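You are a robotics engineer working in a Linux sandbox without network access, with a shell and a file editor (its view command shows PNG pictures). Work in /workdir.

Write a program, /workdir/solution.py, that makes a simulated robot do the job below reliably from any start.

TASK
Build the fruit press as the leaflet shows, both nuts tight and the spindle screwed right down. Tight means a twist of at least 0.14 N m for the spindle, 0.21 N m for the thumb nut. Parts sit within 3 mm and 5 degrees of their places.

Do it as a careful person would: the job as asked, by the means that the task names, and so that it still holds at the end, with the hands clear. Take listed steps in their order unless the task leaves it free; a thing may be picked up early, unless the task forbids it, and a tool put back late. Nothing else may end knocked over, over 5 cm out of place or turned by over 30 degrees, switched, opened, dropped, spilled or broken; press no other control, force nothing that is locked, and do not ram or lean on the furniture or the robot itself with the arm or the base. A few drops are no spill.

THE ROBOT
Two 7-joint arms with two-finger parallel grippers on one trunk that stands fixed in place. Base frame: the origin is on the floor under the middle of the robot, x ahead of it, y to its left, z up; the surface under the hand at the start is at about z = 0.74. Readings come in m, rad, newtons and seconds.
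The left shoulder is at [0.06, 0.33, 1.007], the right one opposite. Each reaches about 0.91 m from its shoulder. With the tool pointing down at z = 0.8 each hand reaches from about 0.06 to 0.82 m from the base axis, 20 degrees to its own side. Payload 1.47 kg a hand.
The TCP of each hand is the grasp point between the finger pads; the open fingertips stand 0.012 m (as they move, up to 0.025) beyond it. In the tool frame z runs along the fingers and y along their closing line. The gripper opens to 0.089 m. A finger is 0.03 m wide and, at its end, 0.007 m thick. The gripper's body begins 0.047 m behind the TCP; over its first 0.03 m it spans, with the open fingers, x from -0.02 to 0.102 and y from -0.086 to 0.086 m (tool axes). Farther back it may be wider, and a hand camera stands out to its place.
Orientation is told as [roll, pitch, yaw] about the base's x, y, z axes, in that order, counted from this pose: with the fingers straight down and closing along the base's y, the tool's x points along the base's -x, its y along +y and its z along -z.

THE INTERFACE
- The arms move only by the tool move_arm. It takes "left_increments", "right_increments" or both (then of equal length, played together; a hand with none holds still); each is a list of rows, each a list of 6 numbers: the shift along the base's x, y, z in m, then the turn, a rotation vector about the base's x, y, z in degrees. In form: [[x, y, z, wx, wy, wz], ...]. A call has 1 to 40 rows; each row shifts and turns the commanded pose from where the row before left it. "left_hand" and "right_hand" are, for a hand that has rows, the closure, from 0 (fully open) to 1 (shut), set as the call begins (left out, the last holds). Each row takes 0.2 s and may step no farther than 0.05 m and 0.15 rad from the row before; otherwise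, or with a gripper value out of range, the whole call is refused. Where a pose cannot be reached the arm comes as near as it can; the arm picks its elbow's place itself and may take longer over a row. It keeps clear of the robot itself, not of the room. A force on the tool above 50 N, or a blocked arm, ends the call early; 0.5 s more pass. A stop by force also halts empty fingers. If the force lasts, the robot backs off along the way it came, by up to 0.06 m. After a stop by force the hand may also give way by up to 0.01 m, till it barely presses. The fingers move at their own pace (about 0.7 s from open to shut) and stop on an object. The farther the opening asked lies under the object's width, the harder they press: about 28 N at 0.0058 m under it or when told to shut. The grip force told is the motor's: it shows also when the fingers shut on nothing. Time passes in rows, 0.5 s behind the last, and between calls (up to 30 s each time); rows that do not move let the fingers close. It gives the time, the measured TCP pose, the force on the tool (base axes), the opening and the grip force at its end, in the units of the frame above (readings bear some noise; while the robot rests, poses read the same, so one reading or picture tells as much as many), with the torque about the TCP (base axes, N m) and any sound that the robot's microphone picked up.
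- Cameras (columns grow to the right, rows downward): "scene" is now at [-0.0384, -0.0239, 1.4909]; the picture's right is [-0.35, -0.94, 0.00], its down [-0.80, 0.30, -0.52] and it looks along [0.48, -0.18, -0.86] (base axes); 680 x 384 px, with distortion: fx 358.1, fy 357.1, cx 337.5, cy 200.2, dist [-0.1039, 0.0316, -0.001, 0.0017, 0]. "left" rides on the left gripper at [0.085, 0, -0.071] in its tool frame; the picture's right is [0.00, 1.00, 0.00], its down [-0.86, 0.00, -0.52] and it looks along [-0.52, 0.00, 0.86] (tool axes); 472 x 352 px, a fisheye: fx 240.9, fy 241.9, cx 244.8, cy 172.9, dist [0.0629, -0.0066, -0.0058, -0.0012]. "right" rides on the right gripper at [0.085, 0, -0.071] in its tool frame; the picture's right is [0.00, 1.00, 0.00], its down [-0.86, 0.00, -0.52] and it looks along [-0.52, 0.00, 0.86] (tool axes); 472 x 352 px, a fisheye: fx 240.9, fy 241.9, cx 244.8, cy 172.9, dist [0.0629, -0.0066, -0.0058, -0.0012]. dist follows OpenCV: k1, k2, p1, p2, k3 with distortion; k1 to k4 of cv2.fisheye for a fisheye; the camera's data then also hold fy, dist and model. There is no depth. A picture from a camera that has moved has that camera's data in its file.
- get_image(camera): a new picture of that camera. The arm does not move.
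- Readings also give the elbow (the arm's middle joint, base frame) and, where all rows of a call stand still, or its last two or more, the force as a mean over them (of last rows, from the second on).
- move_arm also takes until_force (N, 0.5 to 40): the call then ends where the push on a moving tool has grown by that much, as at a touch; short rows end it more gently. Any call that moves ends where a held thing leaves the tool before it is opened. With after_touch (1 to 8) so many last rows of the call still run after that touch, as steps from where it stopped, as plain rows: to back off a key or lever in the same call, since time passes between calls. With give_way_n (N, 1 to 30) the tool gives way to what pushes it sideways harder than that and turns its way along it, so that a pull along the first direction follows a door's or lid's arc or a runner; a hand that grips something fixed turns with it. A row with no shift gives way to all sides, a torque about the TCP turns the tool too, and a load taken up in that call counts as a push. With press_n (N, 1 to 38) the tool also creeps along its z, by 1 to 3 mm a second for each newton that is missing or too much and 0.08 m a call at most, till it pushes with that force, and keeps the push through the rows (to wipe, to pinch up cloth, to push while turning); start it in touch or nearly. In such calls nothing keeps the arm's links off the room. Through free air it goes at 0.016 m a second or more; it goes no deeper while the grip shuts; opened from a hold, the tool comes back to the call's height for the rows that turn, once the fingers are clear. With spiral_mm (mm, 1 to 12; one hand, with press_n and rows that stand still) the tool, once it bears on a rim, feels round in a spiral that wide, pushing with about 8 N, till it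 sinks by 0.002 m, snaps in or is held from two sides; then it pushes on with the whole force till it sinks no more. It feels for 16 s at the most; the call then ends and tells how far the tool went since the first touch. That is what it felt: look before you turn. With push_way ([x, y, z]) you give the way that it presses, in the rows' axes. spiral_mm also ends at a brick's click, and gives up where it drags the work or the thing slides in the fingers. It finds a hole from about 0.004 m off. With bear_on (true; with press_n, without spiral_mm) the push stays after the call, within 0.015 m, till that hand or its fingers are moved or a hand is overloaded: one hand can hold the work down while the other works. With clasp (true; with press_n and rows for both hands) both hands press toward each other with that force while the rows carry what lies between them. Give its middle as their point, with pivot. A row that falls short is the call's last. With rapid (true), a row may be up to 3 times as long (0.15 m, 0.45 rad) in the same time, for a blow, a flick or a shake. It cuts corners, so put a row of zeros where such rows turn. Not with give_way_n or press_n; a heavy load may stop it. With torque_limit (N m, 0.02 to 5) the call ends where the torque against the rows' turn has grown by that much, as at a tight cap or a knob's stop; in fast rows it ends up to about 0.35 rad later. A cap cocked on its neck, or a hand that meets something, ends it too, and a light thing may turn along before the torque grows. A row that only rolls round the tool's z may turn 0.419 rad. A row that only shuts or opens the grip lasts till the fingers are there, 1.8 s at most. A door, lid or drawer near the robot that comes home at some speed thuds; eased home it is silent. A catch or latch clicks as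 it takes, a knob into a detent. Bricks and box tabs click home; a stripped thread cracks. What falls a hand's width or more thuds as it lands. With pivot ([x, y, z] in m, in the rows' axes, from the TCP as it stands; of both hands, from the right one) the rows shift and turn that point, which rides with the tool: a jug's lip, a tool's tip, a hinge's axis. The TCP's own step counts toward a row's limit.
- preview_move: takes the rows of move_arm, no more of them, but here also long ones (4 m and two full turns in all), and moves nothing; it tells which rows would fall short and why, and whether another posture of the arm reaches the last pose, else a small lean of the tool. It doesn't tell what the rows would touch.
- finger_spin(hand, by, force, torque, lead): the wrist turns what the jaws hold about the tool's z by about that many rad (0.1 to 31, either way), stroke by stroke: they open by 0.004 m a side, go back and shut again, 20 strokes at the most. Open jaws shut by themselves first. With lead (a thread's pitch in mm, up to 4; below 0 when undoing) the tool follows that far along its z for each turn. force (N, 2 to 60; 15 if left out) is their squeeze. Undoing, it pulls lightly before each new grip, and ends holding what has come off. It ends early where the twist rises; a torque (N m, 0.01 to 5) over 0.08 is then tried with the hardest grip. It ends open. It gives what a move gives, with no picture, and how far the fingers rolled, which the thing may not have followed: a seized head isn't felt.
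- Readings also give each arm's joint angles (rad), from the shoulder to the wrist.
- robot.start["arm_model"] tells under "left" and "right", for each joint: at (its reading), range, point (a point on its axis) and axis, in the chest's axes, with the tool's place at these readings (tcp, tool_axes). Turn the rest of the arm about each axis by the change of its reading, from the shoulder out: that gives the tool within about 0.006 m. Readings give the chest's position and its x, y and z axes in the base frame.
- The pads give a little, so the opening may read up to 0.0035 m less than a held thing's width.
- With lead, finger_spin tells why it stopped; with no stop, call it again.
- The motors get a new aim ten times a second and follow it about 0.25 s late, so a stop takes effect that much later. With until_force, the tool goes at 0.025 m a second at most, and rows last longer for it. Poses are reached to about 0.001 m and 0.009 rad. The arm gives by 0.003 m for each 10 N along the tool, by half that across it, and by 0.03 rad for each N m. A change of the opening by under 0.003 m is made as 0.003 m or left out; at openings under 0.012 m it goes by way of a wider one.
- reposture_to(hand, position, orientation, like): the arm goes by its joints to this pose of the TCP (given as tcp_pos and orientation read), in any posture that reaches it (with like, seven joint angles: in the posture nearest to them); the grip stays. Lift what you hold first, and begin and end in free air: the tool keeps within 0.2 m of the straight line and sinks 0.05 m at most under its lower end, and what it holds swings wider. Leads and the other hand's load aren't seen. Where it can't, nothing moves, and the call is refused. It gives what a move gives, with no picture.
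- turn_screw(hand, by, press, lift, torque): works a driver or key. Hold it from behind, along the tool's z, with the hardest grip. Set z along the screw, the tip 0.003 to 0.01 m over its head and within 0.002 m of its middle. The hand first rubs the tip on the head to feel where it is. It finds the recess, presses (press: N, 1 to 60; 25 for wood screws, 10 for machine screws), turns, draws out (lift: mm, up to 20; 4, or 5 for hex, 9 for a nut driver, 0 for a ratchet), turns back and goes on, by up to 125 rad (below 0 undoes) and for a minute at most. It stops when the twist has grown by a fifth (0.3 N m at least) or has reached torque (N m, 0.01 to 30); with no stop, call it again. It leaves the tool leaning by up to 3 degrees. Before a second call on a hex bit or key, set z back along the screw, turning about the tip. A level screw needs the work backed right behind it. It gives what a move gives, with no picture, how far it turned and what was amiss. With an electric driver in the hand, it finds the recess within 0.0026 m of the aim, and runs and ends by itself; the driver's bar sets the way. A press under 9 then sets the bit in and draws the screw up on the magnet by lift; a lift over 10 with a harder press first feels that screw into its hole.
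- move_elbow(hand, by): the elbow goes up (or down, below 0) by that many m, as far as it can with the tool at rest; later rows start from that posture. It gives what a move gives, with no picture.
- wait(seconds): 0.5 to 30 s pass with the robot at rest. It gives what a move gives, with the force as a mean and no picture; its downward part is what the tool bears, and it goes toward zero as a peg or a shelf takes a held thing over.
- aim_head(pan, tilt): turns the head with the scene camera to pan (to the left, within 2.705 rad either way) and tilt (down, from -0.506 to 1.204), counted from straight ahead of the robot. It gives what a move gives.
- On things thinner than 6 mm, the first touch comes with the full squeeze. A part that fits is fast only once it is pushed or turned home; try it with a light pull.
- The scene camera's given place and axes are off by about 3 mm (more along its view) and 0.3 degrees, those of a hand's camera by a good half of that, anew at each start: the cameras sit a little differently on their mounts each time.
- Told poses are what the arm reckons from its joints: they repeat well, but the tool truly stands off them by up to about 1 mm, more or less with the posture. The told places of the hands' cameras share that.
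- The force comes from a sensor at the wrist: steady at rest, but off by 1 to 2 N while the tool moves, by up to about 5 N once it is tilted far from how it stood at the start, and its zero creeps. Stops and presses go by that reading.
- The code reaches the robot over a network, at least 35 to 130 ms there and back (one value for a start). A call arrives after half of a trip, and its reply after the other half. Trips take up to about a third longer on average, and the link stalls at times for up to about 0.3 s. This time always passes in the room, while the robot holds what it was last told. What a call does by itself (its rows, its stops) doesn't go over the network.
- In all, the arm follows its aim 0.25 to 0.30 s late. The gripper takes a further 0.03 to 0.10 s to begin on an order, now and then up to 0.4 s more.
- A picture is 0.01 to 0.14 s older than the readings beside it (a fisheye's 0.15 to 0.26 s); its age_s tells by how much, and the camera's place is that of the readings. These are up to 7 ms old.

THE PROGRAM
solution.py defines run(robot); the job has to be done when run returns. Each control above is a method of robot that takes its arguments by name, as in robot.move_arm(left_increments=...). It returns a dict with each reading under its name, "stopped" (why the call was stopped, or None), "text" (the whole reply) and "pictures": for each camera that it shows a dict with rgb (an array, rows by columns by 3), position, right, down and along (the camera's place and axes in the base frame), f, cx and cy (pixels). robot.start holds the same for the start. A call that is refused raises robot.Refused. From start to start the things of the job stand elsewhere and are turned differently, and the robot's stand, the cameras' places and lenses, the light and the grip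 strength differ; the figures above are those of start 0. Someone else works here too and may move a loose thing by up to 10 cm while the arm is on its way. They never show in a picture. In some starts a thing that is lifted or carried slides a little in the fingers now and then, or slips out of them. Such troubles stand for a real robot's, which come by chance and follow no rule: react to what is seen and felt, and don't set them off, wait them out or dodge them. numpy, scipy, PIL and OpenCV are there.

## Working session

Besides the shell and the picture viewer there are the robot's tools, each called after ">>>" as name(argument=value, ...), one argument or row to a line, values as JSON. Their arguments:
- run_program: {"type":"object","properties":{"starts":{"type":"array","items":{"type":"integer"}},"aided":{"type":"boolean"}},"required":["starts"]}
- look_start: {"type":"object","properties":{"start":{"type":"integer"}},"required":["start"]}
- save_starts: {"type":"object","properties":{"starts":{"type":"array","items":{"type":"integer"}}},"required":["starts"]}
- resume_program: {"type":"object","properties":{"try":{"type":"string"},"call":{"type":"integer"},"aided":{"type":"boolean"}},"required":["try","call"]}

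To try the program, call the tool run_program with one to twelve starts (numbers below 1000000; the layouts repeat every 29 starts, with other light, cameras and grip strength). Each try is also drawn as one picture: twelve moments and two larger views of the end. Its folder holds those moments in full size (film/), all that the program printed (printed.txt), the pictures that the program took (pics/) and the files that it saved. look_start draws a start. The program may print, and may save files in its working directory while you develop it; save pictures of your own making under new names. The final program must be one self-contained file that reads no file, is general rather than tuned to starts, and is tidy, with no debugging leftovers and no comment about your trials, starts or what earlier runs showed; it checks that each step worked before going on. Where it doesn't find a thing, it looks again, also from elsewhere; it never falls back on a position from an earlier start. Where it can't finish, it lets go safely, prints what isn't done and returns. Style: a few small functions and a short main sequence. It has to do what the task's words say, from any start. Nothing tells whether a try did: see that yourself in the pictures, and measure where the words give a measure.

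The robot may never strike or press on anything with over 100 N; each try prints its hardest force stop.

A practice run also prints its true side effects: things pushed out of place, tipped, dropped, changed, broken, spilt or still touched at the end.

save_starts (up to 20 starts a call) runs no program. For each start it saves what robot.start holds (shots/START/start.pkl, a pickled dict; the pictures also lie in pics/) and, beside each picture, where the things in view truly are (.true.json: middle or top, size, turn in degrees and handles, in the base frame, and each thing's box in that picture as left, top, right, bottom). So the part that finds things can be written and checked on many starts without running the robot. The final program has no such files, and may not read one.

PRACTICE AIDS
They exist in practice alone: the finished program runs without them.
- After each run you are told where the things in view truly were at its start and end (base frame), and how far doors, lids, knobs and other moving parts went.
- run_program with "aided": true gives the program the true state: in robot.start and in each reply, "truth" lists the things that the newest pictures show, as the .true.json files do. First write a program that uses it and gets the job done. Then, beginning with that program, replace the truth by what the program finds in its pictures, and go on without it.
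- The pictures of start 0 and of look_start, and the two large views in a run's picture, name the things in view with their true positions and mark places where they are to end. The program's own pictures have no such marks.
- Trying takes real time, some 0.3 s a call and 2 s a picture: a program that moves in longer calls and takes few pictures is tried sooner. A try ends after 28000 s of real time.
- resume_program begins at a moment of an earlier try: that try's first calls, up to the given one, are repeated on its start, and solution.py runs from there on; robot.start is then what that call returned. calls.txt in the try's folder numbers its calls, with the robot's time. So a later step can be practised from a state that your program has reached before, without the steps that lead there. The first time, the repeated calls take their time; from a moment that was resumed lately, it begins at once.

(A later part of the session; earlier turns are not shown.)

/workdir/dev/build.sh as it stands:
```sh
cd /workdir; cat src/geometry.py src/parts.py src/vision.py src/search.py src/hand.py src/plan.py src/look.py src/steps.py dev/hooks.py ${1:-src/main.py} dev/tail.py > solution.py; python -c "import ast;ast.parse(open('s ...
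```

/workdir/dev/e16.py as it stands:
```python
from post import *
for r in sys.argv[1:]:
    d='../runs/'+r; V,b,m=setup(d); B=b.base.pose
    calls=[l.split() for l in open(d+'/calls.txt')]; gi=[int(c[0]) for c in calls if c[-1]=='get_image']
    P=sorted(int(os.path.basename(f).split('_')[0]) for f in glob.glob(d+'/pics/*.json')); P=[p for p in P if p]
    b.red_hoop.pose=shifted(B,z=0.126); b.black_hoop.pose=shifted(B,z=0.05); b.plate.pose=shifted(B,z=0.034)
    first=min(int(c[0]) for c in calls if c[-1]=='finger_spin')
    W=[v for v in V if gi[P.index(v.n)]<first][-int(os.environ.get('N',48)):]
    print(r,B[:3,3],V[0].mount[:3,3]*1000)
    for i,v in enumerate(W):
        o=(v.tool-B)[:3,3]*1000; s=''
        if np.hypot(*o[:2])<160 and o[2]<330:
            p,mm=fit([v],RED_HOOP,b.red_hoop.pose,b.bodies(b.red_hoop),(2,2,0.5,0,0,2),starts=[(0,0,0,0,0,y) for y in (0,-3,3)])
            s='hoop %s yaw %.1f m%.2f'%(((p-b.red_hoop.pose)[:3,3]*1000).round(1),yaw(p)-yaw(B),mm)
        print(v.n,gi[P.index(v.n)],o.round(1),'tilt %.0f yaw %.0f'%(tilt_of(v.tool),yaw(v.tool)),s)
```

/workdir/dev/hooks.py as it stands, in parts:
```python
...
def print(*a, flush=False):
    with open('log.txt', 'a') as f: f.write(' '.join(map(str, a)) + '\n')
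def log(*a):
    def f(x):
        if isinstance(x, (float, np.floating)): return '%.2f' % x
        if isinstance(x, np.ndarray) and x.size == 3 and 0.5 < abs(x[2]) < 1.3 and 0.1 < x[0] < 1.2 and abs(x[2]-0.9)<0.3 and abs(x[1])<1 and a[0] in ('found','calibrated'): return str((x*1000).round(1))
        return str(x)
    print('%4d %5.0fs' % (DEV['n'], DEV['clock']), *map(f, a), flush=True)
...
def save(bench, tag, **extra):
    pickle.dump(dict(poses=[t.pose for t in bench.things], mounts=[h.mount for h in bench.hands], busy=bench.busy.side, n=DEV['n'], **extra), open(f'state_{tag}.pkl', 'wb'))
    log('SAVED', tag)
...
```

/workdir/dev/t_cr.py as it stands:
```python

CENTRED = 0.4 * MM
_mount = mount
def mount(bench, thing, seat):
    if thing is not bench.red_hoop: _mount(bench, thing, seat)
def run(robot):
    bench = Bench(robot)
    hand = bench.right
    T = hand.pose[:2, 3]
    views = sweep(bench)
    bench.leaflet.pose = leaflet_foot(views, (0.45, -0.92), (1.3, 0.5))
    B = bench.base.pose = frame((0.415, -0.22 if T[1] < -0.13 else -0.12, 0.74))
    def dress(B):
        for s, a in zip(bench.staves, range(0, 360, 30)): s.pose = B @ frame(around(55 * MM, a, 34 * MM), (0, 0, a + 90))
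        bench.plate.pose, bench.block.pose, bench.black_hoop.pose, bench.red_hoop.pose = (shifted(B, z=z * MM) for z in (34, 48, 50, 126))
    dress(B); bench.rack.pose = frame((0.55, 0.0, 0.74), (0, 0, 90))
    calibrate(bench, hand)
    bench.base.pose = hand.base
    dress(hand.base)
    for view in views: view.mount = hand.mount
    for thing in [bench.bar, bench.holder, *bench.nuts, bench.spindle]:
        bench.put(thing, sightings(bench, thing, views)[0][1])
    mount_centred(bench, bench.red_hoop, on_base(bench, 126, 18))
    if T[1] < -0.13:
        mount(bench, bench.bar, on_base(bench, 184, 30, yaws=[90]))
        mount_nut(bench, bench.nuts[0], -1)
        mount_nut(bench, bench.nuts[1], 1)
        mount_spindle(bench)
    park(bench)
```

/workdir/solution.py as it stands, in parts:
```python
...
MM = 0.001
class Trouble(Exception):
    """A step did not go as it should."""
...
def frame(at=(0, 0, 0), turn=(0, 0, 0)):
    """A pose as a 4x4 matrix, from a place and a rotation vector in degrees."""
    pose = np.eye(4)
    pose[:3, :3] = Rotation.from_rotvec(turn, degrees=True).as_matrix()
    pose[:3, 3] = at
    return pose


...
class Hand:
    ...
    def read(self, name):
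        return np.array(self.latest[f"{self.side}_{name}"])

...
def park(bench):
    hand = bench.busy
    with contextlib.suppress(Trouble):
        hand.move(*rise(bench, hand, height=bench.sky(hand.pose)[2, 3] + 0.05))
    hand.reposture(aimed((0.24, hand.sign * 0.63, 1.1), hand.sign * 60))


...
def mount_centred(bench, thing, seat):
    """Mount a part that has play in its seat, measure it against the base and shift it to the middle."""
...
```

```bash
cd /workdir; sed -n '636,664p' runs/051_start148/calls.txt | tr '\n' ';'; echo
python - <<'EOF'
s=open('/workdir/dev/t_cr.py').read()
s=s.replace("CENTRED = 0.4 * MM\n","")
s=s.replace("frame((0.415, -0.22 if T[1] < -0.13 else -0.12, 0.74))","frame((0.515, -0.17, 0.74))").replace("frame((0.55, 0.0, 0.74), (0, 0, 90))","frame((0.60, 0.125, 0.74), (0, 0, 75))")
i=s.index("    if T[1] < -0.13:"); s=s[:i]+"    park(bench)\n"
s=s.replace("    mount_centred(","    save(bench, 'red')\n    mount_centred(")
s=s.replace("_mount = mount\n","""_mount = mount
_init = Trouble.__init__
def _loud(self, *a): log('TROUBLE', *a); _init(self, *a)
Trouble.__init__ = _loud
""")
open('/workdir/dev/t_cr2.py','w').write(s); print(s)
EOF
sh dev/build.sh dev/t_cr2.py; grep -c "_loud" solution.py
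cd dev; (for s in 149 150 151 152 153 154 155 156 157 158 159; do N=42 nice python e16.py 051_start$s; done > o3.txt 2>&1 &)
```

```text
636 1135.0 s move_arm;637 1136.2 s move_arm;638 1136.3 s get_image;639 1138.9 s move_arm;640 1139.0 s get_image;641 1141.8 s move_arm;642 1141.9 s get_image;643 1143.6 s move_arm;644 1147.6 s reposture_to;645 1148.8 s move_arm;646 1148.9 s get_image;647 1154.9 s move_arm;648 1157.1 s move_arm;649 1157.2 s get_image;650 1158.3 s move_arm;651 1159.4 s move_arm;652 1160.4 s move_arm;653 1161.4 s move_arm;654 1163.6 s move_arm;655 1164.6 s move_arm;656 1165.6 s move_arm;657 1166.7 s move_arm;658 1167.7 s move_arm;659 1168.8 s move_arm;660 1169.8 s move_arm;661 1171.0 s move_arm;662 1173.5 s move_arm;663 1173.5 s get_image;664 1176.4 s move_arm;


_mount = mount
_init = Trouble.__init__
def _loud(self, *a): log('TROUBLE', *a); _init(self, *a)
Trouble.__init__ = _loud
def mount(bench, thing, seat):
    if thing is not bench.red_hoop: _mount(bench, thing, seat)
def run(robot):
    bench = Bench(robot)
    hand = bench.right
    T = hand.pose[:2, 3]
    views = sweep(bench)
    bench.leaflet.pose = leaflet_foot(views, (0.45, -0.92), (1.3, 0.5))
    B = bench.base.pose = frame((0.515, -0.17, 0.74))
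    def dress(B):
        for s, a in zip(bench.staves, range(0, 360, 30)): s.pose = B @ frame(around(55 * MM, a, 34 * MM), (0, 0, a + 90))
        bench.plate.pose, bench.block.pose, bench.black_hoop.pose, bench.red_hoop.pose = (shifted(B, z=z * MM) for z in (34, 48, 50, 126))
    dress(B); bench.rack.pose = frame((0.60, 0.125, 0.74), (0, 0, 75))
    calibrate(bench, hand)
    bench.base.pose = hand.base
    dress(hand.base)
    for view in views: view.mount = hand.mount
    for thing in [bench.bar, bench.holder, *bench.nuts, bench.spindle]:
        bench.put(thing, sightings(bench, thing, views)[0][1])
    save(bench, 'red')
    mount_centred(bench, bench.red_hoop, on_base(bench, 126, 18))
    park(bench)

2
```

```bash
cd /workdir; ls -la solution.py dev/final_051.py; cmp solution.py dev/final_051.py; cat dev/o3.txt | head -100; ls runs | tail -15
```

```text
-rw-r--r-- 1 agent agent 78337 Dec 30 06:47 dev/final_051.py
-rw-r--r-- 1 agent agent 85354 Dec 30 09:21 solution.py
solution.py dev/final_051.py differ: byte 53537, line 1039
051_start149 [ 0.4155 -0.2706  0.7392] [-1.3245  1.1104 -3.7007]
483 438 [-133.2  258.   266.7] tilt 18 yaw 55 
486 441 [-62.9 223.4  81.9] tilt 5 yaw -66 
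498 453 [-132.6  256.7  266. ] tilt 18 yaw 55 
500 455 [-192.7  196.3  267.6] tilt 25 yaw 58 
502 457 [-124.2  265.7  263.4] tilt 0 yaw -22 
504 459 [-159.5  287.1  263. ] tilt 0 yaw 138 
508 462 [-105.   185.    83.1] tilt 10 yaw -66 
517 471 [ 87.6  -1.4 407.1] tilt 10 yaw 0 
519 473 [ 58.   18.  406.3] tilt 10 yaw 0 
521 475 [ 64.1 -27.9 407.1] tilt 11 yaw 0 
526 480 [ 87.3  -0.1 179.7] tilt 11 yaw -0 hoop [-1.8 -1.2 -0. ] yaw 1.6 m0.25
537 490 [ 88.1  -0.8 119.1] tilt 11 yaw -0 hoop [-0.5 -0.2 -0.5] yaw 0.3 m0.36
539 492 [-55.5 -10.5 266. ] tilt 17 yaw 9 hoop [-0.1  0.4 -0.7] yaw 1.1 m0.32
541 494 [ -5.6  18.6 263.8] tilt 0 yaw -70 hoop [ 0.4 -0.9 -0.1] yaw 0.2 m0.27
543 496 [  0.9 -21.9 262.8] tilt 0 yaw 89 hoop [-0.2  1.1 -0.3] yaw -1.2 m0.31
545 498 [  18.5 -206.1  267.1] tilt 18 yaw -21 
548 501 [  20.8 -252.3   87. ] tilt 0 yaw -65 
555 507 [ 29.7 -50.6 262.2] tilt 0 yaw 30 hoop [ 1.1  0.6 -0.3] yaw 0.0 m0.30
557 509 [  2.1 -28.7 262.1] tilt 0 yaw 30 hoop [ 0.6  0.3 -0.2] yaw 1.4 m0.40
559 511 [  3.7 -73.9 261.9] tilt 0 yaw 30 hoop [ 0.6  0.1 -0. ] yaw 3.2 m0.37
563 515 [ 30.  -49.8 185.9] tilt 0 yaw 30 hoop [ 0.5 -0.5  0.6] yaw 0.3 m0.35
573 525 [ 29.4 -49.5 196.7] tilt 0 yaw 30 hoop [-0.8  0.2  0.7] yaw -0.0 m0.61
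575 527 [-55.  -10.6 266.2] tilt 18 yaw 9 hoop [-0.6  0.2 -0.6] yaw 0.3 m0.79
577 529 [ -5.9  17.9 263.6] tilt 0 yaw -70 hoop [-0.5  0.2 -0.2] yaw 0.1 m0.80
581 533 [  1.4 -20.6 263.9] tilt 0 yaw 89 hoop [-0.3 -0.1 -0.6] yaw 0.1 m0.86
583 535 [-155.9   -0.5  263.1] tilt 0 yaw 17 hoop [ 0.7  0.2 -0.2] yaw 0.6 m0.68
587 538 [-180.    12.1   82.7] tilt 15 yaw 94 
593 544 [  1.4   5.4 258.2] tilt 15 yaw 90 hoop [-0.5  0.1 -0.6] yaw 0.1 m0.55
595 546 [-28.9  22.2 258. ] tilt 15 yaw 90 hoop [ 0.3 -0.4 -0.8] yaw 0.1 m0.46
597 548 [-20.7 -21.3 258.4] tilt 15 yaw 90 hoop [-0.   0.1 -0.6] yaw 0.1 m0.58
600 551 [  0.4   5.2 252.5] tilt 15 yaw 90 hoop [-0.3  0.1 -1.2] yaw 0.2 m0.54
610 561 [ -0.3   5.8 254.9] tilt 15 yaw 90 hoop [-0.6 -0.6 -0.8] yaw 0.2 m0.63
612 563 [-200.3 -305.4  265.3] tilt 12 yaw -58 
616 566 [-182.8 -334.2   83.6] tilt 0 yaw -75 
624 574 [   1.  -101.1  256.9] tilt 0 yaw -0 hoop [-0.5  1.1 -0.1] yaw 0.2 m0.53
626 576 [-22.8 -75.7 256.5] tilt 0 yaw 0 hoop [-1.3  1.2 -0.6] yaw 0.4 m0.60
628 578 [ -28.5 -120.3  257.3] tilt 0 yaw -0 hoop [-0.5  1.5  0.3] yaw -0.1 m0.61
631 581 [   1.3 -100.8  249.1] tilt 1 yaw 0 hoop [-0.2  0.7 -0.6] yaw 0.4 m0.55
638 588 [   2.1 -102.3  272.5] tilt 1 yaw -2 hoop [-0.6  1.  -0.4] yaw 0.1 m0.57
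640 590 [-56.3 -94.5 277.3] tilt 17 yaw -6 hoop [-0.8  1.3 -0.9] yaw -0.1 m0.72
642 592 [ -1.1 -57.7 274.5] tilt 0 yaw -87 hoop [-0.1  0.7 -0.1] yaw -0.0 m0.68
644 594 [ -10.5 -142.3  274. ] tilt 0 yaw 74 hoop [-0.2  1.1 -0.1] yaw 0.0 m0.72
051_start150 [ 0.4643 -0.1192  0.7395] [-0.9281  0.869  -3.8842]
633 583 [ 32.6   2.9 406.8] tilt 15 yaw 0 
635 585 [ 50.4 -38.5 408.1] tilt 15 yaw 0 
640 590 [ 89.2   0.8 181.7] tilt 16 yaw 0 hoop [-2.  -0.2  0.2] yaw 1.7 m0.29
651 600 [ 88.4   0.9 120.9] tilt 16 yaw 1 hoop [2.3 1.3 0.7] yaw -1.6 m0.31
653 602 [-65.3 -33.2 267.2] tilt 24 yaw 28 hoop [-0.9  0.5 -0.5] yaw 3.4 m0.42
655 604 [-12.8  18.1 263.6] tilt 0 yaw -52 hoop [ 0.5  0.3 -0.6] yaw -0.6 m0.31
657 606 [  6.8 -19.5 263.5] tilt 0 yaw 107 hoop [-0.6  1.5  0.3] yaw -1.0 m0.33
659 608 [ -16.1 -213.1  266.5] tilt 18 yaw -0 
662 611 [  78.8 -255.9   87.6] tilt 0 yaw 41 
671 620 [ 29.8 -48.5 262.1] tilt 0 yaw 31 hoop [ 0.5 -0.1 -0.6] yaw 0.3 m0.27
673 622 [ -3.9 -37.1 262.5] tilt 0 yaw 31 hoop [ 0.1  1.5 -0.3] yaw -1.1 m0.32
675 624 [ 12.8 -79.1 261.9] tilt 0 yaw 31 hoop [ 0.   1.1 -0.5] yaw 0.8 m0.30
679 628 [ 30.2 -50.2 192.5] tilt 0 yaw 29 hoop [ 0.7  0.  -0.1] yaw 0.6 m0.34
690 638 [ 29.1 -49.1 202.3] tilt 1 yaw 29 hoop [-0.  -0.1 -0.5] yaw 0.7 m0.66
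692 640 [-65.9 -34.3 267.2] tilt 25 yaw 27 hoop [ 0.3 -0.3 -1.9] yaw 0.3 m0.77
694 642 [-11.7  17.  263.4] tilt 0 yaw -52 hoop [ 0.4  0.3 -0.8] yaw 1.0 m0.78
698 646 [  5.3 -18.2 263.1] tilt 0 yaw 108 hoop [-0.4 -0.5 -1.9] yaw 1.0 m0.81
700 648 [-178.5  -44.9  266.6] tilt 18 yaw 36 
703 651 [-155.9   27.8   83.4] tilt 15 yaw 122 hoop [0. 0. 0.] yaw 0.0 m0.00
709 657 [-59.7 -31.5 267.7] tilt 25 yaw 27 hoop [ 0.1 -0.9 -1.2] yaw 1.0 m0.82
711 659 [-22.6  32.3 264.1] tilt 0 yaw -52 hoop [ 0.4 -0.  -0.6] yaw 0.8 m0.73
713 661 [ 11.4 -35.4 263.3] tilt 0 yaw 108 hoop [ 0.3 -0.6 -0.8] yaw 1.0 m0.83
715 663 [-177.8  -44.5  266.6] tilt 18 yaw 36 
717 665 [-177.1  -17.2  266.7] tilt 17 yaw 41 
720 667 [-117.4    5.6  264.2] tilt 0 yaw -40 hoop [ 1.   0.3 -1.5] yaw 0.7 m0.82
724 671 [-145.3   38.6  264.1] tilt 0 yaw 120 hoop [ 1.6  0.6 -0.4] yaw 0.7 m0.72
727 674 [-144.8   37.5   83.2] tilt 15 yaw 122 hoop [0. 0. 0.] yaw 0.0 m0.00
736 683 [  1.    7.7 259.4] tilt 15 yaw 90 hoop [ 0.4 -0.  -0.3] yaw 1.1 m0.55
738 685 [-33.3  14.6 259.7] tilt 15 yaw 90 hoop [ 1.4 -0.3 -0.2] yaw 0.8 m0.46
740 687 [-11.8 -25.4 259.1] tilt 15 yaw 90 hoop [ 0.8 -1.2 -1.1] yaw 0.9 m0.57
743 690 [ -0.5   7.6 253.7] tilt 16 yaw 90 hoop [1.1 0.  0.1] yaw 1.0 m0.56
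753 700 [  0.    8.7 255.4] tilt 15 yaw 90 hoop [ 0.8 -0.8 -0.4] yaw 0.9 m0.65
755 702 [-157.  -358.1  266.2] tilt 13 yaw -31 
758 705 [-128.4 -375.    83.9] tilt 0 yaw -30 
767 713 [  1.1 -99.  257. ] tilt 0 yaw 15 hoop [-0.6  0.  -1.2] yaw 0.9 m0.61
769 715 [-30.7 -84.8 256.7] tilt 0 yaw 15 hoop [-0.7 -0.2 -1.3] yaw 0.6 m0.62
771 717 [ -18.5 -128.5  257. ] tilt 0 yaw 15 hoop [-0.8  0.2 -1.3] yaw 0.5 m0.64
774 720 [  -0.6 -100.   249.3] tilt 1 yaw 15 hoop [-0.8  0.3 -1.1] yaw 0.9 m0.60
784 730 [  0.6 -99.8 275.5] tilt 0 yaw 15 hoop [-0.8  0.2 -1.1] yaw 0.9 m0.60
786 732 [ -63.7 -117.6  278.8] tilt 25 yaw 15 hoop [-0.8 -1.  -1.3] yaw 0.6 m0.69
788 734 [-16.9 -60.  274.9] tilt 0 yaw -65 hoop [-0.   0.8 -1. ] yaw 0.7 m0.71
790 736 [   5.4 -141.4  275. ] tilt 0 yaw 95 hoop [-0.2  0.4 -0.1] yaw -0.0 m0.49
048_start3
049_start136
050_start139
051_start148
051_start149
051_start150
051_start151
051_start152
051_start153
051_start154
051_start155
051_start156
051_start157
051_start158
051_start159
```

```bash
cd /workdir; pkill -f e16.py; cp dev/final_051.py solution.py; cmp solution.py dev/final_051.py && echo same; ls runs/051_start159; for f in runs/051_start159/*.py; do [ -f "$f" ] && cmp "$f" solution.py && echo "same as $f"; done; python -c "
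import importlib.util
s=importlib.util.spec_from_file_location('s','solution.py'); m=importlib.util.module_from_spec(s); s.loader.exec_module(m); print('import ok', callable(m.run))"; grep -nE "^(import|from) " solution.py; echo '--- file access / aids / leftovers:'; grep -nE "open\(|pickle|np\.load|imread|imwrite|truth|\.json|TODO|debug|trial" solution.py; echo '--- prints:'; grep -n "print(" solution.py; wc -l solution.py; tail -60 solution.py
```

```text
same
calls.txt
film
film.png
pics
printed.txt
solution.py
same as runs/051_start159/solution.py
import ok True
1:import contextlib
2:import copy
3:import dataclasses
4:import functools
5:import itertools
7:import cv2
8:import numpy as np
9:from scipy.spatial import KDTree
10:from scipy.spatial.transform import Rotation
--- file access / aids / leftovers:
--- prints:
1389:            print(f"{things[0].name}: {trouble}")
1447:    print(f"The {thing.name} may be a little off the middle.")
1494:    print("A stave may still lean a little.")
1505:            print(f"{thing.name}: {trouble}")
1539:            print(f"Stopped at the step '{name}': {trouble}. Not done: {', '.join(list(steps)[number:])}.")
1541 solution.py
        hand.move(shifted(tool, z=0.02), pace=0.5)


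def straighten(bench):
    """The black hoop may tip a stave on its way down. Set such staves upright again."""
    for _ in range(3):
        views = look_around(bench, bench.right, apply(bench.base.pose, (0, 0, 0.14)))
        if not (leaning := [angle for angle in range(0, 360, 30) if leans(bench, views, angle)]):
            return
        for angle in leaning:
            with contextlib.suppress(Trouble):
                press_outward(bench, angle)
    print("A stave may still lean a little.")


def screw_on(bench, thing, seat, grip, **thread):
    """Start a nut or the spindle on its thread and tighten it. If it comes off, it is started anew."""
    for attempt in range(3):
        if not (attempt and lies_at(bench, thing, thing.pose)):
            mount(bench, thing, seat)
        try:
            return tighten(bench, thing, grip, **thread)
        except Trouble as trouble:
            print(f"{thing.name}: {trouble}")
            bench.right.grip(grip.wide)
    raise Trouble("it could not be tightened")


def mount_nut(bench, nut, side):
    seat = on_base(bench, 208, 6, (0, side * 100), threaded=True)
    screw_on(bench, nut, seat, NUT_GRIPS[3], pitch=1.5 * MM, stroke=30, torque=0.3, height=199 * MM)


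def mount_spindle(bench):
    seat = on_base(bench, 198, 2, yaws=range(0, 180, 20), threaded=True)
    screw_on(bench, bench.spindle, seat, SPINDLE_GRIPS[0], pitch=4 * MM, stroke=None, torque=0.21, height=181 * MM)


def run(robot):
    bench = Bench(robot)
    steps = {
        "finding the parts": lambda: survey(bench),
        "plate": lambda: mount(bench, bench.plate, on_base(bench, 34, 16)),
        "block": lambda: mount_centred(bench, bench.block, on_base(bench, 48, 28)),
        "staves": lambda: mount_staves(bench),
        "black hoop": lambda: mount(bench, bench.black_hoop, on_base(bench, 50, 94)),
        "setting the staves upright": lambda: straighten(bench),
        "red hoop": lambda: mount_centred(bench, bench.red_hoop, on_base(bench, 126, 18)),
        "crossbar": lambda: mount(bench, bench.bar, on_base(bench, 184, 30, yaws=[90])),
        "first thumb nut": lambda: mount_nut(bench, bench.nuts[0], -1),
        "second thumb nut": lambda: mount_nut(bench, bench.nuts[1], 1),
        "spindle": lambda: mount_spindle(bench),
    }
    for number, (name, step) in enumerate(steps.items()):
        try:
            step()
        except Trouble as trouble:
            print(f"Stopped at the step '{name}': {trouble}. Not done: {', '.join(list(steps)[number:])}.")
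            break
    park(bench)
```

```bash
cd /workdir; for d in runs/051_start*; do echo "== $d"; cat $d/printed.txt | cut -c1-160 | head -14; done
```

```text
== runs/051_start148
black hoop: the grip has failed
The red hoop may be a little off the middle.
== runs/051_start149
black hoop: the grip has failed
== runs/051_start150
stave: it has slipped out of the fingers
stave: it has slipped out of the fingers
stave: the right arm fell short
black hoop: it has slipped out of the fingers
crossbar: the grip has failed
spindle: it has slipped out of the fingers
== runs/051_start151
stave: it has slipped out of the fingers
stave: there is no way to grip it
red hoop: it is not where it was
crossbar: it has slipped out of the fingers
== runs/051_start152
== runs/051_start153
thumb nut: it is not where it was
== runs/051_start154
red hoop: it has slipped out of the fingers
thumb nut: the grip has failed
spindle: the grip has failed
spindle: the grip has failed
== runs/051_start155
plate: it has slipped out of the fingers
stave: it has slipped out of the fingers
black hoop: it has slipped out of the fingers
spindle: it has slipped out of the fingers
== runs/051_start156
crossbar: it has slipped out of the fingers
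== runs/051_start157
stave: it has slipped out of the fingers
black hoop: the grip has failed
== runs/051_start158
plate: it is not where it was
stave: it has slipped out of the fingers
stave: the grip has failed
stave: it is lost
thumb nut: it has slipped out of the fingers
== runs/051_start159
plate: it is not where it was
```

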